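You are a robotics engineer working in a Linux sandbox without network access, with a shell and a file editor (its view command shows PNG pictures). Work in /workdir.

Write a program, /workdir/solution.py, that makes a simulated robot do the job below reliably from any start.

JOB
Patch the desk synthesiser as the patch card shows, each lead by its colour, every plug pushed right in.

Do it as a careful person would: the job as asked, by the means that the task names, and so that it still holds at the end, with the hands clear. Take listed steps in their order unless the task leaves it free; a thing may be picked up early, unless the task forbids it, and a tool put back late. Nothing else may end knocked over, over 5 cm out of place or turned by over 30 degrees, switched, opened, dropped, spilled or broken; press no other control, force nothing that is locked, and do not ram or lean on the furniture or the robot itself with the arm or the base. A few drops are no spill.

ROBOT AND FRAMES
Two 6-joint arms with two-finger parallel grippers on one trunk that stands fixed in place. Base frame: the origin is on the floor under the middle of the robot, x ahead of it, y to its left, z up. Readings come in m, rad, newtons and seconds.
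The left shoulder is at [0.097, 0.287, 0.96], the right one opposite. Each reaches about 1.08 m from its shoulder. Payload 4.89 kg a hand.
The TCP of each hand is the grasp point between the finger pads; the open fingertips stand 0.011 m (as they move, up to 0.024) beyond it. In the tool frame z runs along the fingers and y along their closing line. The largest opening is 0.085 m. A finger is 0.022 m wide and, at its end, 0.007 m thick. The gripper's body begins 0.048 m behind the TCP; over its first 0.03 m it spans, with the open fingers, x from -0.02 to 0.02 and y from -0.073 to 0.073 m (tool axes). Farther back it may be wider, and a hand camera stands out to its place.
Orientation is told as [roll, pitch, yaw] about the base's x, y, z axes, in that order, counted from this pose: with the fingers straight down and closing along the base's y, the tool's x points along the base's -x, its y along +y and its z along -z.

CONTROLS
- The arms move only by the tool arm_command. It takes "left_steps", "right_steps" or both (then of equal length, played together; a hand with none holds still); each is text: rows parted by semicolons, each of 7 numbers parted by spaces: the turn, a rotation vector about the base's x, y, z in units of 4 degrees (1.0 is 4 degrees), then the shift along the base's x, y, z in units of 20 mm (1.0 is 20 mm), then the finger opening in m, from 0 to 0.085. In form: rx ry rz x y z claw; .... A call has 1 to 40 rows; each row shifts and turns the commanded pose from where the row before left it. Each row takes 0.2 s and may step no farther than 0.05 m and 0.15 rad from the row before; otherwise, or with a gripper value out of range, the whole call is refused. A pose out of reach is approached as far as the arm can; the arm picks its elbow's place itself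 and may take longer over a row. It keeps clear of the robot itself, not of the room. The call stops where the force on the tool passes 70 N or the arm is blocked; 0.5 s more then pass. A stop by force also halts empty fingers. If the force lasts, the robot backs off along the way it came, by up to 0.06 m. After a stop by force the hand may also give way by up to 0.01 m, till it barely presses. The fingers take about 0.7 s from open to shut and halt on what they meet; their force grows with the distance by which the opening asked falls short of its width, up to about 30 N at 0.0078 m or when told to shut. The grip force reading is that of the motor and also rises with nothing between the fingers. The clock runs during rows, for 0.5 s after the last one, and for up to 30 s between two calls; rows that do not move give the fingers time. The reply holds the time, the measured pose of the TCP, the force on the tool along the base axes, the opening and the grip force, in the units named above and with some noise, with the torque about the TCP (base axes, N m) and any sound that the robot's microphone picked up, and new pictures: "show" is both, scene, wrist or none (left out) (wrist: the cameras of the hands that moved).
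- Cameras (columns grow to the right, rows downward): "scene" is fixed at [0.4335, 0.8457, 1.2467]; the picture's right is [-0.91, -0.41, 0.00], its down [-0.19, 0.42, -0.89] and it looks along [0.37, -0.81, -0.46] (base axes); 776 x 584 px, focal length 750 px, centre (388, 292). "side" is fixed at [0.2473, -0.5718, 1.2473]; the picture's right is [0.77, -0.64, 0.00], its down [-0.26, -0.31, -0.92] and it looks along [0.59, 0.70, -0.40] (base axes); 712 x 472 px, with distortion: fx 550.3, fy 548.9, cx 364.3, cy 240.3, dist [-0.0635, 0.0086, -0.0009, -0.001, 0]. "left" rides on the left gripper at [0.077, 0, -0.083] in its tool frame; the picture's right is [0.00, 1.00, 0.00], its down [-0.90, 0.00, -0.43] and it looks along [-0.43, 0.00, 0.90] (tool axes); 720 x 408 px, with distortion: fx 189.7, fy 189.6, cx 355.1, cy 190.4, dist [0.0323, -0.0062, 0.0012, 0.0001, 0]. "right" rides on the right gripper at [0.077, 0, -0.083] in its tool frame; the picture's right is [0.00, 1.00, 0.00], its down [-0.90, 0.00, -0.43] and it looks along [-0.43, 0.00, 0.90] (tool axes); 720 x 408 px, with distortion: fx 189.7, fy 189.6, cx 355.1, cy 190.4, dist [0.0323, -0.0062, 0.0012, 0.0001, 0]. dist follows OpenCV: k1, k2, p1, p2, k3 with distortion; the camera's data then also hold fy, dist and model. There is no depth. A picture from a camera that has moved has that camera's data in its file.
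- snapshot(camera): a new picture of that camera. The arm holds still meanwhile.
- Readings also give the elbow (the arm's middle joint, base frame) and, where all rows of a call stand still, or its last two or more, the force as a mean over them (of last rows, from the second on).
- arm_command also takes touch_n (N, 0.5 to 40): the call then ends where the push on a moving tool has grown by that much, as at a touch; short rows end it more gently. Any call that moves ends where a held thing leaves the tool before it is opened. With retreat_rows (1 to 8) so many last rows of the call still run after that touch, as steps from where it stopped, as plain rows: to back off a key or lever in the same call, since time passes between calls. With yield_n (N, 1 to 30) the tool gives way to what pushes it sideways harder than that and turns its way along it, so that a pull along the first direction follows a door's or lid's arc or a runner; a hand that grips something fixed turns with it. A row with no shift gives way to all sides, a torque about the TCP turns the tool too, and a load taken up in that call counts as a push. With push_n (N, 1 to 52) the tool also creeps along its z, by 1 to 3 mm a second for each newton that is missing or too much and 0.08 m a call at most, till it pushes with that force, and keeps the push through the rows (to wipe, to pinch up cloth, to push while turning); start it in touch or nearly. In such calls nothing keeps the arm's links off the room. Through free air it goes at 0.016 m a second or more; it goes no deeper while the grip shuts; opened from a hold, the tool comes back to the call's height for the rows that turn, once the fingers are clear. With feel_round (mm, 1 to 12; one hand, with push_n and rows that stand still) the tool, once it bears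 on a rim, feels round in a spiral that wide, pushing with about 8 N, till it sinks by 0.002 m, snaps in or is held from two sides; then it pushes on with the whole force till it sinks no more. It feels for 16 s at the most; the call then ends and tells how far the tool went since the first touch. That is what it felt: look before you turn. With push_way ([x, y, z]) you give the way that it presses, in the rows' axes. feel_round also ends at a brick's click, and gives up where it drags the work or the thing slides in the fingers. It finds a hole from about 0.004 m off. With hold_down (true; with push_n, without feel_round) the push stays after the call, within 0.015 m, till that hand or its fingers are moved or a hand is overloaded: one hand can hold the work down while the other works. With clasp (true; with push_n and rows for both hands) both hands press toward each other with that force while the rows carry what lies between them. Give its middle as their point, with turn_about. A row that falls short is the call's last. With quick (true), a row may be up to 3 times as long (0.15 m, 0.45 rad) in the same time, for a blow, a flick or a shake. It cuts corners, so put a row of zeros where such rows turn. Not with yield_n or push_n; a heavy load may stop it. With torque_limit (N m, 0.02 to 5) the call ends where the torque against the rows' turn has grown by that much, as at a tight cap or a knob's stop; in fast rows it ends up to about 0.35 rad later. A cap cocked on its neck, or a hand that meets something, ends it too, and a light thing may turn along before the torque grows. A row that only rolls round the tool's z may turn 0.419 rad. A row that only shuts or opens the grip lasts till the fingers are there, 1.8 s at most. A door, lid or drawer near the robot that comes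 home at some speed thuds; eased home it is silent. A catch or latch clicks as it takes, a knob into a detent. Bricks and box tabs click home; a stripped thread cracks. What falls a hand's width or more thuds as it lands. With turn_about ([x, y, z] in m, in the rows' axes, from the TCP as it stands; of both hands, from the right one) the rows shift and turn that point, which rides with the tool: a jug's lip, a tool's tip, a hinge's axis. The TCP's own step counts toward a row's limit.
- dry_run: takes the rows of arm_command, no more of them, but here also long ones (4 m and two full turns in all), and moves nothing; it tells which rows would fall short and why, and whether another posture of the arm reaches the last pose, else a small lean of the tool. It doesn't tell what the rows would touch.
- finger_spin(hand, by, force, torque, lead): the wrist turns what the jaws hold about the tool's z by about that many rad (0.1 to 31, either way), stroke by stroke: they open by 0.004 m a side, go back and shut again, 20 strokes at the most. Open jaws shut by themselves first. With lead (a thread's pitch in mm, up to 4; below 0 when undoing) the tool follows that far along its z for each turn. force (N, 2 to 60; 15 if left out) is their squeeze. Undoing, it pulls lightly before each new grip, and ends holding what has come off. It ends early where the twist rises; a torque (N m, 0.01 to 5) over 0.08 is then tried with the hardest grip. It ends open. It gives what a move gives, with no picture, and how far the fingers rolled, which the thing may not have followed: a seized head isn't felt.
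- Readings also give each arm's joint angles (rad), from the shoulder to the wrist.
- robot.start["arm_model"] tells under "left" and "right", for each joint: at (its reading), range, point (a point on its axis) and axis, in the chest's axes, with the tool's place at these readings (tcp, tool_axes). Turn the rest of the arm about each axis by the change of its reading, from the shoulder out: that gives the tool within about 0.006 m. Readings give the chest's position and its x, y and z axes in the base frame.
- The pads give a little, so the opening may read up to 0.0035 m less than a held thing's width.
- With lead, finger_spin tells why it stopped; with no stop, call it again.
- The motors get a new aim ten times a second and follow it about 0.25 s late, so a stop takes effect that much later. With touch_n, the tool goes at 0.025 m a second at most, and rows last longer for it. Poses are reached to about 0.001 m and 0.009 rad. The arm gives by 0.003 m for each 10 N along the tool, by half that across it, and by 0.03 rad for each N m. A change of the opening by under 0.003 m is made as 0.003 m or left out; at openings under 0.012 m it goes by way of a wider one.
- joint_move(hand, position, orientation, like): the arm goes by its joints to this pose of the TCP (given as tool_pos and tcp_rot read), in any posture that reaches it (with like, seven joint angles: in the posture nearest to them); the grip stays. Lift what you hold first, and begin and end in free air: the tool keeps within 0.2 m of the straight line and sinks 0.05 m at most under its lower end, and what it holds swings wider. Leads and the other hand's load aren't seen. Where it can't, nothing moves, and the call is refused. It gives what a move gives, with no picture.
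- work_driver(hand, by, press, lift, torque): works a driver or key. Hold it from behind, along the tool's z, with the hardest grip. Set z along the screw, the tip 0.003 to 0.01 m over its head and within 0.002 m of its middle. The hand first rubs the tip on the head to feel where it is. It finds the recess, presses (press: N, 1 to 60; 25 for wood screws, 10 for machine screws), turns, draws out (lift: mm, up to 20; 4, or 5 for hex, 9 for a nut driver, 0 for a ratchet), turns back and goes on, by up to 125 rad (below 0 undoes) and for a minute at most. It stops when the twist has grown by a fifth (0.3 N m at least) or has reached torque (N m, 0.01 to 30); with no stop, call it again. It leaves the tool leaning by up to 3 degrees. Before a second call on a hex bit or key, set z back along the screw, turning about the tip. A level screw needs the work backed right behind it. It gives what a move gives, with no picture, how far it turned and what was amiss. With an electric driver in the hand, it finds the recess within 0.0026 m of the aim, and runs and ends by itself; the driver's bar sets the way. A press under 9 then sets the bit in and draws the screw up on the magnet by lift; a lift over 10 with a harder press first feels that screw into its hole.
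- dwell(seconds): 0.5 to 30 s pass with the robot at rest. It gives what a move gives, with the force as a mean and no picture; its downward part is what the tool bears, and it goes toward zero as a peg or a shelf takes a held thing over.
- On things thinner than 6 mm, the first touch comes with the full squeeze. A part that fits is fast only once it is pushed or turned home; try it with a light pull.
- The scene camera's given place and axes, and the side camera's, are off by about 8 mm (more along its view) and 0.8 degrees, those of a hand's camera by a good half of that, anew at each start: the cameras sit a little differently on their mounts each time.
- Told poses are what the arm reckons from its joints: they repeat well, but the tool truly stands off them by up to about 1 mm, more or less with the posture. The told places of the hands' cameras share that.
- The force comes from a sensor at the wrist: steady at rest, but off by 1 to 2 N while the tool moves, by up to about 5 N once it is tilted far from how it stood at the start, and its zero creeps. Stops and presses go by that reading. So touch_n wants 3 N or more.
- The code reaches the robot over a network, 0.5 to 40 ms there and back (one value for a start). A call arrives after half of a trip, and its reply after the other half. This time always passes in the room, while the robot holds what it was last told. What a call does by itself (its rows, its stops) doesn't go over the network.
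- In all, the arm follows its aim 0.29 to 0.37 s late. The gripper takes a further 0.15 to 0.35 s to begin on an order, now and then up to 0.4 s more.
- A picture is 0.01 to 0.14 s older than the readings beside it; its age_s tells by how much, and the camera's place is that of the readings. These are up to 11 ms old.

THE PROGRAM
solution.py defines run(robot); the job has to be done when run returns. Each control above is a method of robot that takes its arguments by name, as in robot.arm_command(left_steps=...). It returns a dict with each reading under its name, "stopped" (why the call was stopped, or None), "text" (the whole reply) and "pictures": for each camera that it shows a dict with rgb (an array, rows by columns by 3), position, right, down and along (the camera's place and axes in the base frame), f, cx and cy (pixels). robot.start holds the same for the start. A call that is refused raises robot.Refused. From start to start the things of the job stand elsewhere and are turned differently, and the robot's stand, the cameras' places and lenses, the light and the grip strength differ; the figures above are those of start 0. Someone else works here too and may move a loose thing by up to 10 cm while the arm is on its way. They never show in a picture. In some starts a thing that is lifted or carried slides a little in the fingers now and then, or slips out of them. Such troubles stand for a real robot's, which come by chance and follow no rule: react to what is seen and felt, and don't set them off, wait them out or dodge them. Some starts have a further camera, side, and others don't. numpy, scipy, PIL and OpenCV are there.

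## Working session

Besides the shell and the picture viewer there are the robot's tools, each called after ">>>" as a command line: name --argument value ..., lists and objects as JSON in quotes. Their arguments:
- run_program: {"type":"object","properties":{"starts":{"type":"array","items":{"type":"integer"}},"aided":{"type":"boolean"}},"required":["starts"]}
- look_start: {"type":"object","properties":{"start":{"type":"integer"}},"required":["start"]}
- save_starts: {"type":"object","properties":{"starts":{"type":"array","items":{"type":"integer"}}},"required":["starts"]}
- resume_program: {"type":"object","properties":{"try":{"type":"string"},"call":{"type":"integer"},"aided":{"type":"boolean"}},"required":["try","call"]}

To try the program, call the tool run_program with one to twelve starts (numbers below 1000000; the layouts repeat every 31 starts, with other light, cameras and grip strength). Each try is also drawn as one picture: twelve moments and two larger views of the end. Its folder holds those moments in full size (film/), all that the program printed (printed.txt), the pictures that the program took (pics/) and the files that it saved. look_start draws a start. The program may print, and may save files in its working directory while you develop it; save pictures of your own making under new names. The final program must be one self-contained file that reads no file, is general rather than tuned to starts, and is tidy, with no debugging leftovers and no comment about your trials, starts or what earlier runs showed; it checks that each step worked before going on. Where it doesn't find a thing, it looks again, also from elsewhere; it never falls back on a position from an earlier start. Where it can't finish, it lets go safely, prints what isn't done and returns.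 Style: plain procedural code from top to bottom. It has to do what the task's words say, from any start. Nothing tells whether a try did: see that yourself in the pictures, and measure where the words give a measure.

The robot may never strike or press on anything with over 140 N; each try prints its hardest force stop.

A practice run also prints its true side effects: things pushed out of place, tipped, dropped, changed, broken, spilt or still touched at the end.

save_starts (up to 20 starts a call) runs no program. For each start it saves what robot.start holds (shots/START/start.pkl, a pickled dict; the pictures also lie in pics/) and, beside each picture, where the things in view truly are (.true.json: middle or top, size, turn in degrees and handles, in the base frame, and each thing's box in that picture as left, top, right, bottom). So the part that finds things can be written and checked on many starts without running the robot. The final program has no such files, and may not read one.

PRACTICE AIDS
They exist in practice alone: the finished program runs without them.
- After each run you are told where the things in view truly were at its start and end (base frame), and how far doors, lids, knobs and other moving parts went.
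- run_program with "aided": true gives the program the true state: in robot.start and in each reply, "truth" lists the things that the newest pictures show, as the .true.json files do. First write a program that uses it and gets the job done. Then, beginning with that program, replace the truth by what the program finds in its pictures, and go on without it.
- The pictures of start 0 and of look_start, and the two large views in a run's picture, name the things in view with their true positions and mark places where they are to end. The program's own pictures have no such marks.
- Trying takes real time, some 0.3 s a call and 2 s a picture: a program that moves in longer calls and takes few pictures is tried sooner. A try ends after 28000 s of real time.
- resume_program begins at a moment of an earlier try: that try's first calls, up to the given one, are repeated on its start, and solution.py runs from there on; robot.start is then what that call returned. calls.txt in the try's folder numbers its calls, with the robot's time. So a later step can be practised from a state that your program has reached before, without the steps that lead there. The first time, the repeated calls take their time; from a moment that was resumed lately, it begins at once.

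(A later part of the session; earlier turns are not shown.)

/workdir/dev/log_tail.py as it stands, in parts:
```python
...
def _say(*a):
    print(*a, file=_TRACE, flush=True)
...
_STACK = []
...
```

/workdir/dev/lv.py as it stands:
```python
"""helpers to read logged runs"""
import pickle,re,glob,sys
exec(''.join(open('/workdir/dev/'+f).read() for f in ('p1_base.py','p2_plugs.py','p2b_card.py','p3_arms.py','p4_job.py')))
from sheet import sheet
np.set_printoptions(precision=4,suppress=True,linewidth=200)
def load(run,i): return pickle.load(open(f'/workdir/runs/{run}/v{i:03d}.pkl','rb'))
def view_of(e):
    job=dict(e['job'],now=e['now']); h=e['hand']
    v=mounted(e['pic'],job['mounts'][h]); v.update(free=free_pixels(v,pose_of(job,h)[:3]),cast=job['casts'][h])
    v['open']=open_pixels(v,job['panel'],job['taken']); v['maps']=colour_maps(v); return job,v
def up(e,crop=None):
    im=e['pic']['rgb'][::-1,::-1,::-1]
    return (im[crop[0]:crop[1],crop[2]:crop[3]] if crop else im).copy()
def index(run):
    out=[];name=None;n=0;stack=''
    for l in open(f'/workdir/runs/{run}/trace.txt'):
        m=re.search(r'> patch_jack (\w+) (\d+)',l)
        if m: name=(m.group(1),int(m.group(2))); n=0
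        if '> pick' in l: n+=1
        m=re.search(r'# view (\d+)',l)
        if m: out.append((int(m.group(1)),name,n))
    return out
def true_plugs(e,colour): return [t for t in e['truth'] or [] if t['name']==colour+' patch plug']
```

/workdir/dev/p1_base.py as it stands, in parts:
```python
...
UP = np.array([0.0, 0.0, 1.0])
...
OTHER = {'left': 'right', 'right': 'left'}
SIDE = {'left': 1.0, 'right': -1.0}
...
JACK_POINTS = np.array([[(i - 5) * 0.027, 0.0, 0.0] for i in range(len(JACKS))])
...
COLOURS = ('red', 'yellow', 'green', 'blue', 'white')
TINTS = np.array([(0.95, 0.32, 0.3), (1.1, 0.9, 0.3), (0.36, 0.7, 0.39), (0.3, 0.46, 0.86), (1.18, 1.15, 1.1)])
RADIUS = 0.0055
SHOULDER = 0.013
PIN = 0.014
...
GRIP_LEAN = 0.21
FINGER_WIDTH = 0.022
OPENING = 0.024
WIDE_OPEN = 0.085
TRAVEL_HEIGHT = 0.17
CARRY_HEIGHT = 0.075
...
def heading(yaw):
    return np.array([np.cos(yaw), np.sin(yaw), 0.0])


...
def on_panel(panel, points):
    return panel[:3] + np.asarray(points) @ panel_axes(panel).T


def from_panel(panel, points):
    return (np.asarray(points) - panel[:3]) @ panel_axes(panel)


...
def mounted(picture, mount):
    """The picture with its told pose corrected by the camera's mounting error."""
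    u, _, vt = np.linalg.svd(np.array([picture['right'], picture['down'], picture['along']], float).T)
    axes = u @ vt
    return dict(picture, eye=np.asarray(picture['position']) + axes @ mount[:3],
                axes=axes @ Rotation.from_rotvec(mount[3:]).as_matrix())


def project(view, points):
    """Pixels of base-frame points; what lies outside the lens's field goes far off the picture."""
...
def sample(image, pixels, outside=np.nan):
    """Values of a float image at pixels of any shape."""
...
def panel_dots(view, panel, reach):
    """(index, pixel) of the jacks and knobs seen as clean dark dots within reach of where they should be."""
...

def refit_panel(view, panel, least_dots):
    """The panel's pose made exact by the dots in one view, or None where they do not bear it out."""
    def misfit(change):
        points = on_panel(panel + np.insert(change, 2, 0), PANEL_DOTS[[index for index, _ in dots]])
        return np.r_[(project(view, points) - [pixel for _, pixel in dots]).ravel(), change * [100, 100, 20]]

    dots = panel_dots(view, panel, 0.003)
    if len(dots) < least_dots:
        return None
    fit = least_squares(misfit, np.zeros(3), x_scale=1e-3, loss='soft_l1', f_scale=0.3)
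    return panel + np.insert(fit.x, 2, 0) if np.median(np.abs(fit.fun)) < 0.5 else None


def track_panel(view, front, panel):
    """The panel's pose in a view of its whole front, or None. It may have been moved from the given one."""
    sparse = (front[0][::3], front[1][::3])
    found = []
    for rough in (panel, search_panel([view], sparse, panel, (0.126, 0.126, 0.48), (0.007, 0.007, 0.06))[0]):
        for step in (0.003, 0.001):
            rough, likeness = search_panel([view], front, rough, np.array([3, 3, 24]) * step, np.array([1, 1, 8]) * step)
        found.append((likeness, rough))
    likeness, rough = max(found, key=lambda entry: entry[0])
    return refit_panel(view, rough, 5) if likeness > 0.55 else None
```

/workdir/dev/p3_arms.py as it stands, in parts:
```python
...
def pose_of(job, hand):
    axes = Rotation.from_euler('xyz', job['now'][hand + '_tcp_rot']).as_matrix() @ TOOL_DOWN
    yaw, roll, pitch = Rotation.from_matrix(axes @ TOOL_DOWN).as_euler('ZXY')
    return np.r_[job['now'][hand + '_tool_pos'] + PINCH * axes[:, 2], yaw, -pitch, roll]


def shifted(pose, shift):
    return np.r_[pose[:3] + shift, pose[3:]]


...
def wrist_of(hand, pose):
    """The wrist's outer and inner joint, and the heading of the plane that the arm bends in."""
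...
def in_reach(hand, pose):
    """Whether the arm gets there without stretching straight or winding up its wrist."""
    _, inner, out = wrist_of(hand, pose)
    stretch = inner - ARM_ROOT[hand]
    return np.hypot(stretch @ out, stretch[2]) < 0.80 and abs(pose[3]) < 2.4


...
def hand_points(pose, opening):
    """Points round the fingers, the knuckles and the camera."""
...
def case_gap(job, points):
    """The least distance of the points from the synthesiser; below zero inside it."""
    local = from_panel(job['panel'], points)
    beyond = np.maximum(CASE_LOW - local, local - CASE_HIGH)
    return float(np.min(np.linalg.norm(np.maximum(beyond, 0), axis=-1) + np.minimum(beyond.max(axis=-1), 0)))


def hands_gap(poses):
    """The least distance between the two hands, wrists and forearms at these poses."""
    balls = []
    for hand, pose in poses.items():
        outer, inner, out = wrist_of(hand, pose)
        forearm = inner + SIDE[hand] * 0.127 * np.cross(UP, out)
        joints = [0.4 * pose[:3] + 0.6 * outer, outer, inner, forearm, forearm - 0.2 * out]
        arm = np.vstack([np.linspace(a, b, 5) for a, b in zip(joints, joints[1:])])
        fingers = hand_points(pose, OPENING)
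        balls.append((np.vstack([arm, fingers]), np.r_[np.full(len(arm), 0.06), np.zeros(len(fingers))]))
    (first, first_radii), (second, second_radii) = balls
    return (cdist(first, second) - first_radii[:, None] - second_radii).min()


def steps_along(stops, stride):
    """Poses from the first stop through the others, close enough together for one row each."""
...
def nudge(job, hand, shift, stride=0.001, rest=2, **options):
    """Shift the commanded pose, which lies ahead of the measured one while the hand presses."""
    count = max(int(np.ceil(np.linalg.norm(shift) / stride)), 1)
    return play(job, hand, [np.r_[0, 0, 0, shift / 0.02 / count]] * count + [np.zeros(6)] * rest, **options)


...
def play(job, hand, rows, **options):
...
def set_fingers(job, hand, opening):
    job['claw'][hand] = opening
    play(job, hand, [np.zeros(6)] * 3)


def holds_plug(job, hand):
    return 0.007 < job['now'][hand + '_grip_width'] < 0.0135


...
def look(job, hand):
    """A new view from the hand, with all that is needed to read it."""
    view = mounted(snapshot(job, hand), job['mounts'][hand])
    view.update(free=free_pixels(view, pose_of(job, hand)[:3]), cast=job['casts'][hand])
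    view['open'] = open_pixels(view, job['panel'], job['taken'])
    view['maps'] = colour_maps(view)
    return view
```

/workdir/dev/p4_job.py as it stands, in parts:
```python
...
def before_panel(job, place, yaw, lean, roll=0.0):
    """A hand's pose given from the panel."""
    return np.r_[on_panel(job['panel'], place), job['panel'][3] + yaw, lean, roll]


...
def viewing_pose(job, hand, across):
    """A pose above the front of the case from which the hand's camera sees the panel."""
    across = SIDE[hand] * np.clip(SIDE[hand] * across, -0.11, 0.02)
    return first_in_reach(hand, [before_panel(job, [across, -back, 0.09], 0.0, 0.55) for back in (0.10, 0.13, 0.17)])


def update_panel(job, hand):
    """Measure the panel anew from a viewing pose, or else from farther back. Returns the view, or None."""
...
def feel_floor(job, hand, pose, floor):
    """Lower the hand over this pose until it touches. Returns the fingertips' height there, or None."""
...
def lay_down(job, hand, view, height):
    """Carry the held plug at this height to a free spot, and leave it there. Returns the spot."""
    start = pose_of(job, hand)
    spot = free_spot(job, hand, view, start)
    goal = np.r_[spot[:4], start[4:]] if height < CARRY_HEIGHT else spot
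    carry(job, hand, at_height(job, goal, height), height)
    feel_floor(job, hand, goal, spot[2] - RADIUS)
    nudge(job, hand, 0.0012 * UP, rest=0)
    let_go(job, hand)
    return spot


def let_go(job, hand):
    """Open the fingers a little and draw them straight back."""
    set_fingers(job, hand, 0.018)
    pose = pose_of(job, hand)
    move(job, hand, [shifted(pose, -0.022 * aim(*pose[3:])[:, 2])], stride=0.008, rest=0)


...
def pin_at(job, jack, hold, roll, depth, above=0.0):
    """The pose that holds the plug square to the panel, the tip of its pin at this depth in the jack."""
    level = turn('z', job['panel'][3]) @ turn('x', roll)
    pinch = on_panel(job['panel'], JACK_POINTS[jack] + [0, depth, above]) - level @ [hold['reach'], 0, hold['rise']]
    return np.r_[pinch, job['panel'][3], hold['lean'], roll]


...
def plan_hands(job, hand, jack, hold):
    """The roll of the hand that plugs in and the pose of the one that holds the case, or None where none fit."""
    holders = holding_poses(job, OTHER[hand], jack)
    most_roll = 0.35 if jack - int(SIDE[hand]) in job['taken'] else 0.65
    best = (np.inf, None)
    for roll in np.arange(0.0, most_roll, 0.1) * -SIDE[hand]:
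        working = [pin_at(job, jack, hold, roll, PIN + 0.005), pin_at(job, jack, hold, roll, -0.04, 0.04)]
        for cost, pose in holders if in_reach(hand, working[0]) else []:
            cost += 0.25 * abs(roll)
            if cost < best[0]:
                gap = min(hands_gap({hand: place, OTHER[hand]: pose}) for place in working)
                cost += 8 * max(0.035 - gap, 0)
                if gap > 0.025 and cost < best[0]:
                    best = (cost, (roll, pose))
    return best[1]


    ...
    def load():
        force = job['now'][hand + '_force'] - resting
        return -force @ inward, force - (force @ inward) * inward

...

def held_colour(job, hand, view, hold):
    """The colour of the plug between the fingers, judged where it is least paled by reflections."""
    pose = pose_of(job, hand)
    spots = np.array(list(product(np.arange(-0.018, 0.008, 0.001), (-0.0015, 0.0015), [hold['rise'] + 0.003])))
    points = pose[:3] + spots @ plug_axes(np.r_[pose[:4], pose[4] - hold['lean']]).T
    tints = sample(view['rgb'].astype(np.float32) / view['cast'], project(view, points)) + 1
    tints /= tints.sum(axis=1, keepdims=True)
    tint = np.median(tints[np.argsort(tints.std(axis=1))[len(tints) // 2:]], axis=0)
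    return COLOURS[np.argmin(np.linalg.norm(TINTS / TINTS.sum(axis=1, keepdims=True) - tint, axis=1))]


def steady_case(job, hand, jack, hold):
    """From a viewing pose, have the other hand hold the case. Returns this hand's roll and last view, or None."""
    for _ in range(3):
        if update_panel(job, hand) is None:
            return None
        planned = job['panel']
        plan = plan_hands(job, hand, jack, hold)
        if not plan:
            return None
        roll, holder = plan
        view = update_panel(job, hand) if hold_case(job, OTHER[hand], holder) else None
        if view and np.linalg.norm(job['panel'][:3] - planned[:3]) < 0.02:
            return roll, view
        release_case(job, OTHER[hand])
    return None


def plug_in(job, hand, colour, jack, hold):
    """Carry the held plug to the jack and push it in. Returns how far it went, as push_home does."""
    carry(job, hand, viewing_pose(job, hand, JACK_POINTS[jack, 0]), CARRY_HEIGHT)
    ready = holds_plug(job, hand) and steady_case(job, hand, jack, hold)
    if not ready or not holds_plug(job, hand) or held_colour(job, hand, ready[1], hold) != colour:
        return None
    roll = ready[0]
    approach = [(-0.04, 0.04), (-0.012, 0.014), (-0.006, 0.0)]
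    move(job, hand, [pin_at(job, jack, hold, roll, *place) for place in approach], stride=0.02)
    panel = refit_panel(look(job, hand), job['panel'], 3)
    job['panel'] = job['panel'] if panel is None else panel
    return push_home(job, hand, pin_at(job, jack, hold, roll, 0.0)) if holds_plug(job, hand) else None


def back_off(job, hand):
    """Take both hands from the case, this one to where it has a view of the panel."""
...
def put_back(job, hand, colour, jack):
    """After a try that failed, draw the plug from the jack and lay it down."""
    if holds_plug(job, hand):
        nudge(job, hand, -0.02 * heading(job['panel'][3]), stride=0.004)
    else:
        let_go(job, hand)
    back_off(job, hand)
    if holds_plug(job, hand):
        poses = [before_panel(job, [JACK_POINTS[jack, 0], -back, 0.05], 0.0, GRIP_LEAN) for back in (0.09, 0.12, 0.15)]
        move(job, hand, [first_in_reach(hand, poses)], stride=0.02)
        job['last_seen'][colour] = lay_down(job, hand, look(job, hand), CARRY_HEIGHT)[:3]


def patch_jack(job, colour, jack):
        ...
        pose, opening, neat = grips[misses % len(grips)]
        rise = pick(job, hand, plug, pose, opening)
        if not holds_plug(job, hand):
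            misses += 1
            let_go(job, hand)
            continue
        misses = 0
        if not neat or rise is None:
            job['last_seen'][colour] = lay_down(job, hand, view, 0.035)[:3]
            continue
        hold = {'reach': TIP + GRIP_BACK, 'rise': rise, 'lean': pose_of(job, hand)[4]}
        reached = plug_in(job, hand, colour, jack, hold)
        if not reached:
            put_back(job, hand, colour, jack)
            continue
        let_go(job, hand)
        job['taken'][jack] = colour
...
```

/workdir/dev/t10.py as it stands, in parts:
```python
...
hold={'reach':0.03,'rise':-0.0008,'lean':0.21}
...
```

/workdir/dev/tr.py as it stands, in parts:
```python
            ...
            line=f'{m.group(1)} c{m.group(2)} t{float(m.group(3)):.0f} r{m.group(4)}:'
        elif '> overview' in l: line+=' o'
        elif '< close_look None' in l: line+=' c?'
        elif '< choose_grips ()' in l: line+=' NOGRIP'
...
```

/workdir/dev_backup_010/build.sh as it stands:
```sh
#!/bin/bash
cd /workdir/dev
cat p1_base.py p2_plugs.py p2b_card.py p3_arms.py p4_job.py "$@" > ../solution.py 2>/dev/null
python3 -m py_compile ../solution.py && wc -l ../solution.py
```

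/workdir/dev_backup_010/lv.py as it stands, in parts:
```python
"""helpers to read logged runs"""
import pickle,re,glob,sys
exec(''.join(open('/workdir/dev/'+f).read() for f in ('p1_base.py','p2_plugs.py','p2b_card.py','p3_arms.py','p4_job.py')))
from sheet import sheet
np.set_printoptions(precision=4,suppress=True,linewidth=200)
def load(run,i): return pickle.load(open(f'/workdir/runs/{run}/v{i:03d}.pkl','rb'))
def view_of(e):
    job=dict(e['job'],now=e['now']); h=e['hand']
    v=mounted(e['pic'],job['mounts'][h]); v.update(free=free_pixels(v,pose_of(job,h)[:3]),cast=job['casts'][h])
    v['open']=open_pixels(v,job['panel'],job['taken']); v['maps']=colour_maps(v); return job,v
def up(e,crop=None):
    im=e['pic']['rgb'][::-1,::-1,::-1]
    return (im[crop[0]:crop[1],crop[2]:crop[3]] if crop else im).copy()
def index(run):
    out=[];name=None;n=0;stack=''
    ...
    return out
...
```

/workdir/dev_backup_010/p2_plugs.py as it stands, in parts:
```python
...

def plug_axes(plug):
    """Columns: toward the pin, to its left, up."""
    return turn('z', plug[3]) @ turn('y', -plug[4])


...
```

```bash
cd /workdir/dev && python3 - <<'E'
import re
def sub(f,a,b):
    s=open(f).read(); assert s.count(a)==1,(f,a,s.count(a)); open(f,'w').write(s.replace(a,b))
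sub('p1_base.py','''def refit_panel(view, panel, least_dots):''','''def refit_panel(view, panel):''')
sub('p1_base.py','''    if len(dots) < least_dots:''','''    if len(dots) < 3:''')
sub('p1_base.py','refit_panel(view, rough, 5)','refit_panel(view, rough)')
sub('p4_job.py',"refit_panel(look(job, hand), job['panel'], 3)","refit_panel(look(job, hand), job['panel'])")
sub('p4_job.py',"[before_panel(job, [across, -back, 0.09], 0.0, 0.55) for back in (0.10, 0.13, 0.17)]","[before_panel(job, [across, -back, 0.10], 0.0, 0.65) for back in (0.10, 0.13, 0.17)]")
sub('p3_arms.py','''def hands_gap(poses):
    """The least distance between the two hands, wrists and forearms at these poses."""
    balls = []
    for hand, pose in poses.items():
        outer, inner, out = wrist_of(hand, pose)
        forearm = inner + SIDE[hand] * 0.127 * np.cross(UP, out)
        joints = [0.4 * pose[:3] + 0.6 * outer, outer, inner, forearm, forearm - 0.2 * out]
        arm = np.vstack([np.linspace(a, b, 5) for a, b in zip(joints, joints[1:])])
        fingers = hand_points(pose, OPENING)
        balls.append((np.vstack([arm, fingers]), np.r_[np.full(len(arm), 0.06), np.zeros(len(fingers))]))
''','''def arm_points(hand, pose):
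    """Points along the middle of the wrist and the forearm."""
    outer, inner, out = wrist_of(hand, pose)
    forearm = inner + SIDE[hand] * 0.127 * np.cross(UP, out)
    joints = [0.4 * pose[:3] + 0.6 * outer, outer, inner, forearm, forearm - 0.2 * out]
    return np.vstack([np.linspace(a, b, 5) for a, b in zip(joints, joints[1:])])


def hands_gap(poses):
    """The least distance between the two hands, wrists and forearms at these poses."""
    balls = []
    for hand, pose in poses.items():
        arm, fingers = arm_points(hand, pose), hand_points(pose, OPENING)
        balls.append((np.vstack([arm, fingers]), np.r_[np.full(len(arm), ARM_RADIUS), np.zeros(len(fingers))]))
''')
sub('p1_base.py','FINGER_WIDTH = 0.022\n','FINGER_WIDTH = 0.022\nARM_RADIUS = 0.06\n')
sub('p4_job.py','''        for cost, pose in holders if in_reach(hand, working[0]) else []:
''','''        if not in_reach(hand, working[0]) or case_gap(job, arm_points(hand, working[0])) < ARM_RADIUS + 0.03:
            continue
        for cost, pose in holders:
''')
sub('p4_job.py','''def held_colour(job, hand, view, hold):
    """The colour of the plug between the fingers, judged where it is least paled by reflections."""
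    pose = pose_of(job, hand)
    spots = np.array(list(product(np.arange(-0.018, 0.008, 0.001), (-0.0015, 0.0015), [hold['rise'] + 0.003])))
    points = pose[:3] + spots @ plug_axes(np.r_[pose[:4], pose[4] - hold['lean']]).T
    tints = sample(view['rgb'].astype(np.float32) / view['cast'], project(view, points)) + 1
    tints /= tints.sum(axis=1, keepdims=True)
    tint = np.median(tints[np.argsort(tints.std(axis=1))[len(tints) // 2:]], axis=0)
    return COLOURS[np.argmin(np.linalg.norm(TINTS / TINTS.sum(axis=1, keepdims=True) - tint, axis=1))]
''','''def held_colour(job, hand, view, hold):
    pose = pose_of(job, hand)
    spots = np.array(list(product(np.arange(-0.018, 0.008, 0.001), (-0.0015, 0.0015), [hold['rise'] + 0.003])))
    return colour_of(view, pose[:3] + spots @ plug_axes(np.r_[pose[:4], pose[4] - hold['lean']]).T)
''')
sub('p2_plugs.py','''def plug_axes(plug):''','''def colour_of(view, points):
    """The lead colour nearest to that at these points, judged where it is least pale. Greys count as white."""
    tints = sample(view['rgb'].astype(np.float32) / view['cast'], project(view, points), 0.0) + 1
    tints /= tints.sum(axis=1, keepdims=True)
    tint = np.median(tints[np.argsort(tints.std(axis=1))[len(tints) // 2:]], axis=0)
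    return COLOURS[np.argmin(np.linalg.norm(TINTS / TINTS.sum(axis=1, keepdims=True) - tint, axis=1))]


def plug_axes(plug):''')
sub('p4_job.py','''    view = update_panel(job, hand)
    empty = [index for index, _ in panel_dots(view, job['panel'], 0.002) if index in job['taken']] if view else []
''','''    view = update_panel(job, hand)
    barrel = np.linspace([0, 0, 0], [0, -SHOULDER, 0], 8)
    empty = [jack for jack, _ in (panel_dots(view, job['panel'], 0.002) if view else []) if jack in job['taken']
             and colour_of(view, on_panel(job['panel'], JACK_POINTS[jack] + barrel)) == 'white']
''')
E
cat > k5.py <<'E'
exec(open("lv.py").read())
# colour at every jack, and dots, in all panel views
from collections import Counter
C=Counter()
barrel = np.linspace([0, 0, 0], [0, -SHOULDER, 0], 8)
for run in sys.argv[1:]:
    n=len(glob.glob(f'/workdir/runs/{run}/v*.pkl'))
    for i in range(n):
        e=load(run,i)
        if not e['tag'].endswith('check_jacks/update_panel'): continue
        job=dict(e['job'],now=e['now']); h=e['hand']
        v=mounted(e['pic'],job['mounts'][h]); v['cast']=job['casts'][h]
        dots=[j for j,_ in panel_dots(v,job['panel'],0.002)]
        for j in range(11):
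            c=colour_of(v,on_panel(job['panel'],JACK_POINTS[j]+barrel))
            C[(job['taken'].get(j,'-'),j in dots,c)]+=1
for k in sorted(C): print(k,C[k])
E
python3 k5.py 013_start85 013_start90 013_start65 013_start75 013_start79 013_start91; cat t10.py
```

```text
('-', False, 'green') 9
('-', False, 'white') 2
('-', True, 'white') 360
('blue', False, 'blue') 174
('green', False, 'green') 96
('green', True, 'green') 1
('red', False, 'red') 82
('white', False, 'white') 158
('yellow', False, 'yellow') 130
exec(open("lv.py").read())
L=pickle.load(open('layouts.pkl','rb'))
hold={'reach':0.03,'rise':-0.0008,'lean':0.21}
rel={1:[],-1:[]}
for k,(panel,plugs) in sorted(L.items()):
    job={'panel':panel}
    P=np.array([t['centre'] for t in plugs.values()])
    for s in (1,-1): rel[s].append(P[np.sign(P[:,1]-panel[1])==s][:,:2].mean(0)-panel[:2])
    out=[]
    for hand,jack in [('left',10),('left',9),('left',5),('right',4),('right',0),('right',10),('left',0)]:
        roll,holder=plan_hands(job,hand,jack,hold)
        if holder is None: out.append('%s%d:none'%(hand[0],jack)); continue
        g=min(hands_gap({hand:p,OTHER[hand]:holder}) for p in [pin_at(job, jack, hold, roll, PIN + 0.005), pin_at(job, jack, hold, roll, -0.04, 0.04)])
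        out.append('%s%d:%.1f/%2.0f'%(hand[0],jack,abs(roll),g*1000))
    print('%2d'%k,panel[[0,1,3]].round(2),' '.join(out))
for s in rel: print(s,np.mean(rel[s],0),np.min(rel[s],0),np.max(rel[s],0))
```

```bash
cd /workdir/dev && cat > t10.py <<'E'
exec(open("lv.py").read())
L=pickle.load(open('layouts.pkl','rb'))
hold={'reach':0.03,'rise':-0.0008,'lean':0.21}
for k,(panel,plugs) in sorted(L.items()):
    out=[]
    for hand,jack,taken in [('left',10,[]),('left',9,[10]),('left',5,[4]),('right',4,[3]),('right',0,[]),('right',10,[]),('right',9,[10]),('left',0,[]),('left',1,[0,2])]:
        job={'panel':panel,'taken':{t:'x' for t in taken}}
        plan=plan_hands(job,hand,jack,hold)
        if plan is None: out.append('%s%d:none      '%(hand[0],jack)); continue
        roll,holder=plan
        w=[pin_at(job, jack, hold, roll, PIN + 0.005), pin_at(job, jack, hold, roll, -0.04, 0.04)]
        g=min(hands_gap({hand:p,OTHER[hand]:holder}) for p in w)
        out.append('%s%d:%.1f/%2.0f/%3.0f'%(hand[0],jack,abs(roll),g*1000,1000*case_gap(job,arm_points(hand,w[0]))))
    print('%2d'%k,'%5.2f'%panel[3],' '.join(out))
E
time python3 t10.py
```

```text
 0  0.11 l10:none       l9:none       l5:none       r4:none       r0:none       r10:none       r9:none       l0:none       l1:none      
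 1 -0.26 l10:none       l9:none       l5:none       r4:none       r0:none       r10:none       r9:none       l0:none       l1:none      
 2  0.13 l10:none       l9:none       l5:none       r4:none       r0:none       r10:none       r9:none       l0:none       l1:none      
 3  0.22 l10:none       l9:none       l5:none       r4:none       r0:none       r10:none       r9:none       l0:none       l1:none      
 4  0.07 l10:none       l9:none       l5:none       r4:none       r0:none       r10:none       r9:none       l0:none       l1:none      
 5 -0.22 l10:none       l9:none       l5:none       r4:none       r0:none       r10:none       r9:none       l0:none       l1:none      
 6  0.07 l10:none       l9:none       l5:none       r4:none       r0:none       r10:none       r9:none       l0:none       l1:none      
 7 -0.23 l10:none       l9:none       l5:none       r4:none       r0:none       r10:none       r9:none       l0:none       l1:none      
 8 -0.12 l10:none       l9:none       l5:none       r4:none       r0:none       r10:none       r9:none       l0:none       l1:none      
 9  0.11 l10:none       l9:none       l5:none       r4:none       r0:none       r10:none       r9:none       l0:none       l1:none      
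10  0.05 l10:none       l9:none       l5:none       r4:none       r0:none       r10:none       r9:none       l0:none       l1:none      
11  0.10 l10:none       l9:none       l5:none       r4:none       r0:none       r10:none       r9:none       l0:none       l1:none      
12  0.08 l10:none       l9:none       l5:none       r4:none       r0:none       r10:none       r9:none       l0:none       l1:none      
13 -0.05 l10:none       l9:none       l5:none       r4:none       r0:none       r10:none       r9:none       l0:none       l1:none      
14  0.10 l10:none       l9:none       l5:none       r4:none       r0:none       r10:none       r9:none       l0:none       l1:none      
15  0.20 l10:none       l9:none       l5:none       r4:none       r0:none       r10:none       r9:none       l0:none       l1:none      
16 -0.07 l10:none       l9:none       l5:none       r4:none       r0:none       r10:none       r9:none       l0:none       l1:none      
17 -0.18 l10:none       l9:none       l5:none       r4:none       r0:none       r10:none       r9:none       l0:none       l1:none      
18  0.15 l10:none       l9:none       l5:none       r4:none       r0:none       r10:none       r9:none       l0:none       l1:none      
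19 -0.03 l10:none       l9:none       l5:none       r4:none       r0:none       r10:none       r9:none       l0:none       l1:none      
20  0.06 l10:none       l9:none       l5:none       r4:none       r0:none       r10:none       r9:none       l0:none       l1:none      
21 -0.21 l10:none       l9:none       l5:none       r4:none       r0:none       r10:none       r9:none       l0:none       l1:none      
22  0.17 l10:none       l9:none       l5:none       r4:none       r0:none       r10:none       r9:none       l0:none       l1:none      
23  0.48 l10:none       l9:none       l5:none       r4:none       r0:none       r10:none       r9:none       l0:none       l1:none      
24  0.10 l10:none       l9:none       l5:none       r4:none       r0:none       r10:none       r9:none       l0:none       l1:none      
25  0.20 l10:none       l9:none       l5:none       r4:none       r0:none       r10:none       r9:none       l0:none       l1:none      
26 -0.18 l10:none       l9:none       l5:none       r4:none       r0:none       r10:none       r9:none       l0:none       l1:none      
27  0.04 l10:none       l9:none       l5:none       r4:none       r0:none       r10:none       r9:none       l0:none       l1:none      
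28 -0.41 l10:none       l9:none       l5:none       r4:none       r0:none       r10:none       r9:none       l0:none       l1:none      
29  0.19 l10:none       l9:none       l5:none       r4:none       r0:none       r10:none       r9:none       l0:none       l1:none      
30 -0.24 l10:none       l9:none       l5:none       r4:none       r0:none       r10:none       r9:none       l0:none       l1:none      
real	0m24.777s
user	0m24.651s
sys	0m0.053s
```

```bash
cd /workdir/dev && sed -i 's/case_gap(job, arm_points(hand, working\[0\])) < ARM_RADIUS + 0.03/case_gap(job, arm_points(hand, working[0])[5:]) < 0.09/' p4_job.py && sed -i 's/arm_points(hand,w\[0\])/arm_points(hand,w[0])[5:]/' t10.py && time python3 t10.py; python3 - <<'E'
import os; os.chdir('/workdir/dev')
exec(open("lv.py").read())
e=load('012_start54',82); job=e['job']; hold={'reach':0.03,'rise':0,'lean':0.204}
for r in (-0.7,-0.6,-0.5,-0.4,0):
    a=arm_points('left',pin_at(job,10,hold,r,PIN+0.005)); print(r,case_gap(job,a[5:]),from_panel(job['panel'],a[14]))
E
```

```text
 0  0.11 l10:0.1/32/175 l9:0.0/39/181 l5:0.1/40/188 r4:0.0/34/190 r0:0.1/37/180 r10:0.1/34/189 r9:0.0/34/190 l0:0.1/34/189 l1:0.1/44/189
 1 -0.26 l10:0.0/38/190 l9:0.0/35/190 l5:0.1/34/189 r4:0.0/42/174 r0:0.5/35/117 r10:0.0/47/190 r9:0.1/38/189 l0:0.0/41/190 l1:0.0/51/190
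 2  0.13 l10:0.5/37/122 l9:0.3/37/150 l5:0.0/35/178 r4:0.1/34/189 r0:0.1/38/189 r10:0.0/47/190 r9:0.0/44/190 l0:0.0/42/190 l1:0.0/51/190
 3  0.22 l10:0.6/25/102 l9:0.5/35/120 l5:0.0/37/176 r4:0.0/39/190 r0:0.0/36/190 r10:0.0/36/190 r9:0.1/41/189 l0:0.0/49/190 l1:0.1/40/189
 4  0.07 l10:0.5/38/131 l9:0.2/32/165 l5:0.0/33/183 r4:0.0/47/190 r0:0.0/36/190 r10:0.0/45/190 r9:0.1/36/189 l0:0.1/36/189 l1:0.0/33/190
 5 -0.22 l10:0.0/36/190 l9:0.0/34/190 l5:0.0/44/190 r4:0.0/35/171 r0:0.4/33/125 r10:0.0/36/190 r9:0.0/35/190 l0:0.0/36/190 l1:0.0/49/190
 6  0.07 l10:0.1/35/174 l9:0.0/42/181 l5:0.0/33/188 r4:0.0/41/190 r0:0.1/35/181 r10:0.0/47/190 r9:0.0/41/190 l0:0.1/36/189 l1:0.0/33/190
 7 -0.23 l10:0.0/36/190 l9:0.0/34/190 l5:0.0/43/190 r4:0.0/35/177 r0:0.5/37/121 r10:0.0/48/190 r9:0.1/39/189 l0:0.0/39/190 l1:0.0/37/190
 8 -0.12 l10:0.1/37/188 l9:0.0/43/190 l5:0.0/41/190 r4:0.0/47/183 r0:0.4/34/146 r10:0.0/40/190 r9:0.0/50/190 l0:0.0/46/190 l1:0.0/43/190
 9  0.11 l10:0.1/32/171 l9:0.0/39/177 l5:0.1/40/182 r4:0.0/34/190 r0:0.1/37/186 r10:0.0/32/190 r9:0.0/43/190 l0:0.1/34/189 l1:0.0/49/190
10  0.05 l10:0.1/36/174 l9:0.0/43/181 l5:0.0/34/188 r4:0.0/47/190 r0:0.0/35/185 r10:0.1/42/189 r9:0.0/39/190 l0:0.1/36/189 l1:0.0/34/190
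11  0.10 l10:0.3/35/146 l9:0.2/40/158 l5:0.1/34/174 r4:0.0/34/190 r0:0.1/36/189 r10:0.0/46/190 r9:0.0/42/190 l0:0.0/43/190 l1:0.0/36/190
12  0.08 l10:0.2/35/164 l9:0.0/33/177 l5:0.1/35/183 r4:0.0/42/190 r0:0.1/35/183 r10:0.0/45/190 r9:0.0/41/190 l0:0.0/44/190 l1:0.1/35/189
13 -0.05 l10:0.6/39/128 l9:0.5/35/144 l5:0.0/39/188 r4:0.1/35/189 r0:0.4/37/166 r10:0.0/55/190 r9:0.0/68/190 l0:0.0/46/190 l1:0.0/39/190
14  0.10 l10:0.4/35/149 l9:0.2/36/169 l5:0.0/39/187 r4:0.0/34/190 r0:0.1/36/184 r10:0.1/44/189 r9:0.0/42/190 l0:0.0/41/190 l1:0.0/51/190
15  0.20 l10:0.6/33/116 l9:0.4/37/145 l5:0.1/35/180 r4:0.0/38/190 r0:0.4/39/171 r10:0.0/50/190 r9:0.0/48/190 l0:0.0/45/190 l1:0.0/62/190
16 -0.07 l10:0.1/35/185 l9:0.0/41/190 l5:0.0/40/190 r4:0.0/34/181 r0:0.2/36/163 r10:0.0/44/190 r9:0.1/35/189 l0:0.1/43/189 l1:0.0/41/190
17 -0.18 l10:0.1/41/189 l9:0.0/47/190 l5:0.0/43/190 r4:0.0/49/180 r0:0.6/34/115 r10:0.0/36/190 r9:0.0/48/190 l0:0.0/36/190 l1:0.0/47/190
18  0.15 l10:0.5/36/130 l9:0.3/36/155 l5:0.0/37/183 r4:0.0/37/190 r0:0.0/32/190 r10:0.0/34/190 r9:0.0/45/190 l0:0.0/38/190 l1:0.1/42/189
19 -0.03 l10:0.1/33/182 l9:0.0/38/187 l5:0.0/38/190 r4:0.0/44/186 r0:0.1/37/175 r10:0.1/37/189 r9:0.0/35/190 l0:0.0/44/190 l1:0.0/38/190
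20  0.06 l10:0.1/35/179 l9:0.0/42/184 l5:0.0/41/190 r4:0.0/41/188 r0:0.2/43/171 r10:0.0/48/190 r9:0.1/38/189 l0:0.0/41/190 l1:0.0/34/190
21 -0.21 l10:0.0/35/190 l9:0.0/33/190 l5:0.0/44/190 r4:0.0/35/173 r0:0.3/38/142 r10:0.0/37/190 r9:0.0/48/190 l0:0.0/38/190 l1:0.0/49/190
22  0.17 l10:0.2/37/162 l9:0.0/35/176 l5:0.0/37/182 r4:0.0/38/190 r0:0.0/33/190 r10:0.0/36/190 r9:0.0/35/190 l0:0.0/36/190 l1:0.1/42/189
23  0.48 l10:none       l9:none       l5:0.1/40/162 r4:0.0/42/190 r0:0.0/33/190 r10:0.0/47/190 r9:0.0/41/190 l0:0.1/33/189 l1:0.1/44/189
24  0.10 l10:0.2/41/164 l9:0.3/38/157 l5:0.1/40/182 r4:0.0/34/190 r0:0.1/36/187 r10:0.1/44/189 r9:0.0/42/190 l0:0.1/34/189 l1:0.0/32/190
25  0.20 l10:0.5/39/128 l9:0.3/40/154 l5:0.0/37/182 r4:0.0/39/190 r0:0.1/42/189 r10:0.0/37/190 r9:0.0/36/190 l0:0.0/50/190 l1:0.1/40/189
26 -0.18 l10:0.0/34/190 l9:0.0/47/190 l5:0.0/43/190 r4:0.0/37/173 r0:0.3/40/141 r10:0.0/39/190 r9:0.0/37/190 l0:0.0/49/190 l1:0.0/47/190
27  0.04 l10:0.1/37/176 l9:0.0/44/182 l5:0.0/35/190 r4:0.0/46/190 r0:0.1/33/180 r10:0.1/41/189 r9:0.0/39/190 l0:0.1/37/189 l1:0.0/35/190
28 -0.41 l10:0.0/47/190 l9:0.0/40/190 l5:0.0/37/190 r4:0.2/33/151 r0:none       r10:0.0/42/190 r9:0.1/34/189 l0:0.0/43/190 l1:0.0/37/190
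29  0.19 l10:0.5/35/110 l9:0.3/35/141 l5:0.0/42/172 r4:0.1/36/189 r0:0.0/34/190 r10:0.0/49/190 r9:0.0/48/190 l0:0.0/38/190 l1:0.0/37/190
30 -0.24 l10:0.0/37/190 l9:0.0/34/190 l5:0.0/45/190 r4:0.0/33/173 r0:0.2/33/153 r10:0.0/35/190 r9:0.0/46/190 l0:0.0/40/190 l1:0.0/50/190
-0.7 0.06007107972892923 [-0.1738 -0.0222  0.1342]
-0.6 0.07988657355864905 [-0.1563 -0.0231  0.1563]
-0.5 0.09962640186343849 [-0.1368 -0.0233  0.1765]
-0.4 0.11743837903997141 [-0.1157 -0.0231  0.1947]
0 0.1673456435219862 [-0.0195 -0.0183  0.2456]
real	0m54.741s
user	0m54.434s
sys	0m0.034s
```

```bash
cd /workdir/dev && python3 - <<'E'
def sub(f,a,b):
    s=open(f).read(); assert s.count(a)==1,(f,a,s.count(a)); open(f,'w').write(s.replace(a,b))
sub('p3_arms.py','''def arm_points(hand, pose):
    """Points along the middle of the wrist and the forearm."""''','''def arm_links(hand, pose):
    """Rows of points along the gripper's body, the links of the wrist and the forearm."""''')
sub('p3_arms.py','''    return np.vstack([np.linspace(a, b, 5) for a, b in zip(joints, joints[1:])])''','''    return np.linspace(joints[:-1], joints[1:], 5, axis=1)''')
sub('p3_arms.py','arm_points(hand, pose), hand_points','np.vstack(arm_links(hand, pose)), hand_points')
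sub('p4_job.py','case_gap(job, arm_points(hand, working[0])[5:]) < 0.09','case_gap(job, arm_links(hand, working[0])[1:]) < ARM_RADIUS + 0.03')
sub('t10.py','arm_points(hand,w[0])[5:]','arm_links(hand,w[0])[1:]')
sub('p4_job.py','''    """Carry the held plug at this height to a free spot, and leave it there. Returns the spot."""
''','''    """Carry the held plug at this height to a free spot, and leave it there. Returns where it was left."""
''')
sub('p4_job.py','''    feel_floor(job, hand, goal, spot[2] - RADIUS)
    nudge(job, hand, 0.0012 * UP, rest=0)
    let_go(job, hand)
    return spot
''','''    if holds_plug(job, hand):
        feel_floor(job, hand, goal, spot[2] - RADIUS)
        nudge(job, hand, 0.0012 * UP, rest=0)
    let_go(job, hand)
    return pose_of(job, hand)[:3]
''')
sub('p4_job.py','''    else:
        let_go(job, hand)
    back_off(job, hand)
''','''    else:
        let_go(job, hand)
    job['last_seen'][colour] = pose_of(job, hand)[:3]
    back_off(job, hand)
''')
sub('p4_job.py',"lay_down(job, hand, look(job, hand), CARRY_HEIGHT)[:3]","lay_down(job, hand, look(job, hand), CARRY_HEIGHT)")
sub('p4_job.py',"lay_down(job, hand, view, 0.035)[:3]","lay_down(job, hand, view, 0.035)")
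E
cat > faults.py <<'E'


# injected faults (practice only)
_RNG = [None]
def _rng(job):
    if _RNG[0] is None:
        _RNG[0] = np.random.default_rng(int(abs(job['robot'].start['left_tool_pos'][0] * 1e4) + abs(job['panel'][0] * 1e6)))
    return _RNG[0]
_move = move
_IN_CARRY = [False]
def move(job, hand, stops, stride=0.04, rest=2, **options):
    if _STACK[-2:] == ['plug_in', 'carry'] and _rng(job).random() < P_DROP or \
            _STACK[-1:] == ['plug_in'] and len(stops) == 3 and _rng(job).random() < P_DROP / 2:
        poses = steps_along([pose_of(job, hand)] + list(stops), stride)
        k = int(_rng(job).integers(2, len(poses)))
        _move(job, hand, poses[1:k + 1], stride, 0)
        _say('FAULT drop at', (from_panel(job['panel'], pose_of(job, hand)[:3]) * 1000).round(0))
        job['claw'][hand] = 0.02
        play(job, hand, [np.zeros(6)] * 6)
        set_fingers(job, hand, 0.0)
        return 'slipped'
    return _move(job, hand, stops, stride, rest, **options)
_pick = pick
def pick(job, hand, plug, pose, opening):
    u = _rng(job).random()
    neat = pose[4] > 0.1
    if neat and u < P_SLIDE:
        d = _rng(job).uniform(0.003, 0.009) * _rng(job).choice([-1, 1])
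        _say('FAULT slide %.1f' % (d * 1000))
        pose = shifted(pose, -d * heading(pose[3]))
    rise = _pick(job, hand, plug, pose, opening)
    if neat and rise is not None and u > 1 - P_TILT:
        d = _rng(job).uniform(0.002, 0.007) * _rng(job).choice([-1, 1])
        _say('FAULT rise %.1f' % (d * 1000))
        rise += d
    return rise
P_DROP, P_SLIDE, P_TILT = 0.25, 0.25, 0.2
MAX_FAILS, MAX_T = 14, 1700
E
python3 - <<'E'
s=open('/workdir/dev/tr.py').read()
s=s.replace("        elif '> overview' in l: line+=' o'\n","        elif l.startswith('FAULT'): line+=' <'+re.sub(r' +',' ',l[6:].strip())+'>'\n        elif '> overview' in l: line+=' o'\n")
open('/workdir/dev/tr.py','w').write(s)
E
./build.sh log_tail.py faults.py; python3 t10.py | sed -n '4p;24p'
```

```text
1384 ../solution.py
 3  0.22 l10:0.6/25/102 l9:0.5/35/120 l5:0.0/37/176 r4:0.0/39/190 r0:0.0/36/190 r10:0.0/36/190 r9:0.1/41/189 l0:0.0/49/190 l1:0.1/40/189
23  0.48 l10:none       l9:none       l5:0.1/40/162 r4:0.0/42/190 r0:0.0/33/190 r10:0.0/47/190 r9:0.0/41/190 l0:0.1/33/189 l1:0.1/44/189
```

>>> run_program --starts '[63,70,77,83]' --aided true

```text
start 63: the program ran to its end; ended at 1715 s after 947 calls; force stops 6, the hardest at 279 N; side effects: none; picture: runs/014_start63/film.png
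truly, at the start (base frame, m): yellow patch lead middle [0.743, 0.257, 0.747]; yellow patch plug middle [0.873, 0.275, 0.75], turned -89.0 degrees; yellow patch plug middle [0.873, 0.244, 0.75], turned -89.0 degrees; green patch lead middle [0.731, -0.375, 0.747]; green patch plug middle [0.861, -0.356, 0.75], turned -88.0 degrees; green patch plug middle [0.862, -0.387, 0.75], turned -88.0 degrees; red patch lead middle [0.742, 0.319, 0.747]; red patch plug middle [0.872, 0.337, 0.75], turned -89.0 degrees; red patch plug middle [0.872, 0.305, 0.75], turned -89.0 degrees; blue patch lead middle [0.744, 0.195, 0.747]; blue patch plug middle [0.874, 0.212, 0.75], turned -89.0 degrees; blue patch plug middle [0.874, 0.182, 0.75], turned -89.0 degrees; white patch lead middle [0.728, -0.291, 0.747]; white patch plug middle [0.858, -0.272, 0.75], turned -88.0 degrees; white patch plug middle [0.859, -0.303, 0.75], turned -88.0 degrees; empty can middle [0.445, -0.71, 0.957], turned 180.0 degrees
truly, at the end (base frame, m): yellow patch lead middle [0.722, 0.125, 0.75]; yellow patch plug middle [0.82, 0.054, 0.746], turned -133.0 degrees; yellow patch plug middle [0.847, 0.089, 0.78], turned -110.0 degrees; green patch lead middle [0.767, 0.142, 0.774]; green patch plug middle [0.863, 0.14, 0.78], turned 70.0 degrees; green patch plug middle [0.81, -0.013, 0.78], turned -110.0 degrees; red patch lead middle [0.75, 0.104, 0.767]; red patch plug middle [0.795, 0.132, 0.747], turned -179.0 degrees; red patch plug middle [0.782, -0.089, 0.78], turned 70.0 degrees; blue patch lead middle [0.692, 0.027, 0.758]; blue patch plug middle [0.756, 0.188, 0.752], turned 158.0 degrees; blue patch plug middle [0.773, -0.114, 0.78], turned -110.0 degrees; white patch lead middle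 [0.704, 0.047, 0.76]; white patch plug middle [0.828, 0.038, 0.779], turned 110.0 degrees; white patch plug middle [0.801, -0.038, 0.78], turned -110.0 degrees; desk synthesiser middle [0.889, -0.013, 0.799], turned -110.0 degrees
dev stop
fails 11 real 3202

start 70: the program ran to its end; ended at 1438 s after 860 calls; force stops 0; side effects: none; picture: runs/014_start70/film.png
truly, at the start (base frame, m): yellow patch lead middle [0.807, 0.289, 0.747]; yellow patch plug middle [0.938, 0.287, 0.75], turned -98.0 degrees; yellow patch plug middle [0.934, 0.257, 0.75], turned -98.0 degrees; green patch lead middle [0.801, -0.398, 0.747]; green patch plug middle [0.928, -0.365, 0.75], turned -82.0 degrees; green patch plug middle [0.933, -0.395, 0.75], turned -82.0 degrees; red patch lead middle [0.815, 0.351, 0.747]; red patch plug middle [0.946, 0.349, 0.75], turned -98.0 degrees; red patch plug middle [0.942, 0.318, 0.75], turned -98.0 degrees; blue patch lead middle [0.798, 0.228, 0.747]; blue patch plug middle [0.93, 0.226, 0.75], turned -98.0 degrees; blue patch plug middle [0.926, 0.195, 0.75], turned -98.0 degrees; white patch lead middle [0.789, -0.315, 0.747]; white patch plug middle [0.916, -0.281, 0.75], turned -82.0 degrees; white patch plug middle [0.921, -0.312, 0.75], turned -82.0 degrees; white player clock key middle [0.495, 0.71, 0.786], slid to -0.0 (shut 0.0, open 0.003)
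truly, at the end (base frame, m): yellow patch lead middle [0.729, 0.04, 0.765]; yellow patch plug middle [0.857, 0.063, 0.78], turned -97.0 degrees; yellow patch plug middle [0.847, -0.018, 0.779], turned 81.0 degrees; green patch lead middle [0.717, -0.011, 0.76]; green patch plug middle [0.832, -0.031, 0.745], turned 70.0 degrees; green patch plug middle [0.843, -0.044, 0.779], turned 81.0 degrees; red patch lead middle [0.751, -0.006, 0.77]; red patch plug middle [0.861, 0.089, 0.78], turned -97.0 degrees; red patch plug middle [0.834, -0.125, 0.78], turned 82.0 degrees; blue patch lead middle [0.725, 0.044, 0.754]; blue patch plug middle [0.853, 0.036, 0.78], turned -97.0 degrees; blue patch plug middle [0.84, 0.012, 0.749], turned -124.0 degrees; white patch lead middle [0.759, -0.202, 0.746]; white patch plug middle [0.886, -0.282, 0.751], turned -114.0 degrees; white patch plug middle [0.83, -0.084, 0.746], turned -55.0 degrees; right lead tray middle [0.822, -0.353, 0.745], turned -82.0 degrees
truly, parts that move: white player clock key slides from 0 (shut) to 3 (open) mm: -0 at the start, -0 to -0 on the way, -0 at the end
Not done: the blue lead is not pushed home in FILTER OUT.
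Not done: the white lead is not pushed home in AMP IN.
Not done: the white lead is not pushed home in ECHO OUT.
Not done: the green lead is not pushed home in OSC IN.
fails 4 real 2355

start 77: the program ran to its end; ended at 1754 s after 940 calls; force stops 0; side effects: none; picture: runs/014_start77/film.png
truly, at the start (base frame, m): yellow patch lead middle [0.837, 0.374, 0.747]; yellow patch plug middle [0.968, 0.383, 0.75], turned -93.0 degrees; yellow patch plug middle [0.966, 0.352, 0.75], turned -93.0 degrees; green patch lead middle [0.797, -0.302, 0.747]; green patch plug middle [0.925, -0.271, 0.75], turned -83.0 degrees; green patch plug middle [0.929, -0.302, 0.75], turned -83.0 degrees; red patch lead middle [0.84, 0.436, 0.747]; red patch plug middle [0.971, 0.445, 0.75], turned -93.0 degrees; red patch plug middle [0.969, 0.413, 0.75], turned -93.0 degrees; blue patch lead middle [0.833, 0.312, 0.747]; blue patch plug middle [0.964, 0.321, 0.75], turned -93.0 degrees; blue patch plug middle [0.963, 0.29, 0.75], turned -93.0 degrees; white patch lead middle [0.787, -0.219, 0.747]; white patch plug middle [0.915, -0.188, 0.75], turned -83.0 degrees; white patch plug middle [0.919, -0.219, 0.75], turned -83.0 degrees
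truly, at the end (base frame, m): yellow patch lead middle [0.743, 0.211, 0.765]; yellow patch plug middle [0.826, 0.135, 0.786], turned 62.0 degrees; yellow patch plug middle [0.861, 0.207, 0.79], turned 63.0 degrees; green patch lead middle [0.767, 0.225, 0.763]; green patch plug middle [0.813, 0.111, 0.785], turned 62.0 degrees; green patch plug middle [0.854, 0.292, 0.751], turned -134.0 degrees; red patch lead middle [0.706, 0.198, 0.758]; red patch plug middle [0.826, 0.325, 0.751], turned -42.0 degrees; red patch plug middle [0.772, 0.041, 0.781], turned -118.0 degrees; blue patch lead middle [0.762, 0.213, 0.749]; blue patch plug middle [0.85, 0.183, 0.788], turned -117.0 degrees; blue patch plug middle [0.902, 0.164, 0.745], turned -113.0 degrees; white patch lead middle [0.72, 0.183, 0.763]; white patch plug middle [0.838, 0.159, 0.787], turned -118.0 degrees; white patch plug middle [0.799, 0.088, 0.784], turned -118.0 degrees; left lead tray middle [0.862, 0.371, 0.745], turned -93.0 degrees
dev stop
fails 15 real 4007

start 83: the program ran to its end; ended at 1639 s after 932 calls; force stops 3, the hardest at 74 N; side effects: none; picture: runs/014_start83/film.png
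truly, at the start (base frame, m): yellow patch lead middle [0.795, 0.374, 0.747]; yellow patch plug middle [0.922, 0.34, 0.75], turned -112.0 degrees; yellow patch plug middle [0.911, 0.312, 0.75], turned -112.0 degrees; green patch lead middle [0.746, -0.333, 0.747]; green patch plug middle [0.876, -0.31, 0.75], turned -87.0 degrees; green patch plug middle [0.878, -0.341, 0.75], turned -87.0 degrees; red patch lead middle [0.818, 0.432, 0.747]; red patch plug middle [0.945, 0.398, 0.75], turned -112.0 degrees; red patch plug middle [0.933, 0.369, 0.75], turned -112.0 degrees; blue patch lead middle [0.772, 0.317, 0.747]; blue patch plug middle [0.899, 0.283, 0.75], turned -112.0 degrees; blue patch plug middle [0.888, 0.254, 0.75], turned -112.0 degrees; white patch lead middle [0.741, -0.249, 0.747]; white patch plug middle [0.871, -0.226, 0.75], turned -87.0 degrees; white patch plug middle [0.873, -0.257, 0.75], turned -87.0 degrees; white player clock key middle [0.445, 0.76, 0.786], slid to -0.0 (shut 0.0, open 0.003)
truly, at the end (base frame, m): yellow patch lead middle [0.685, 0.103, 0.759]; yellow patch plug middle [0.812, 0.119, 0.78], turned -102.0 degrees; yellow patch plug middle [0.796, 0.04, 0.78], turned -102.0 degrees; green patch lead middle [0.695, 0.111, 0.771]; green patch plug middle [0.822, 0.172, 0.779], turned 84.0 degrees; green patch plug middle [0.79, 0.014, 0.78], turned -102.0 degrees; red patch lead middle [0.785, 0.361, 0.748]; red patch plug middle [0.894, 0.288, 0.751], turned 60.0 degrees; red patch plug middle [0.882, 0.276, 0.751], turned 46.0 degrees; blue patch lead middle [0.698, 0.113, 0.751]; blue patch plug middle [0.811, 0.177, 0.746], turned -45.0 degrees; blue patch plug middle [0.807, 0.093, 0.78], turned -102.0 degrees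; white patch lead middle [0.676, 0.051, 0.758]; white patch plug middle [0.801, 0.066, 0.78], turned -104.0 degrees; white patch plug middle [0.785, -0.013, 0.78], turned -102.0 degrees; right lead tray middle [0.77, -0.29, 0.745], turned -87.0 degrees
truly, parts that move: white player clock key slides from 0 (shut) to 3 (open) mm: -0 at the start, -0 to -0 on the way, -0 at the end
Not done: the blue lead is not pushed home in FILTER OUT.
Not done: the red lead is not pushed home in OSC OUT.
Not done: the red lead is not pushed home in FILTER IN.
fails 7 real 2495
```

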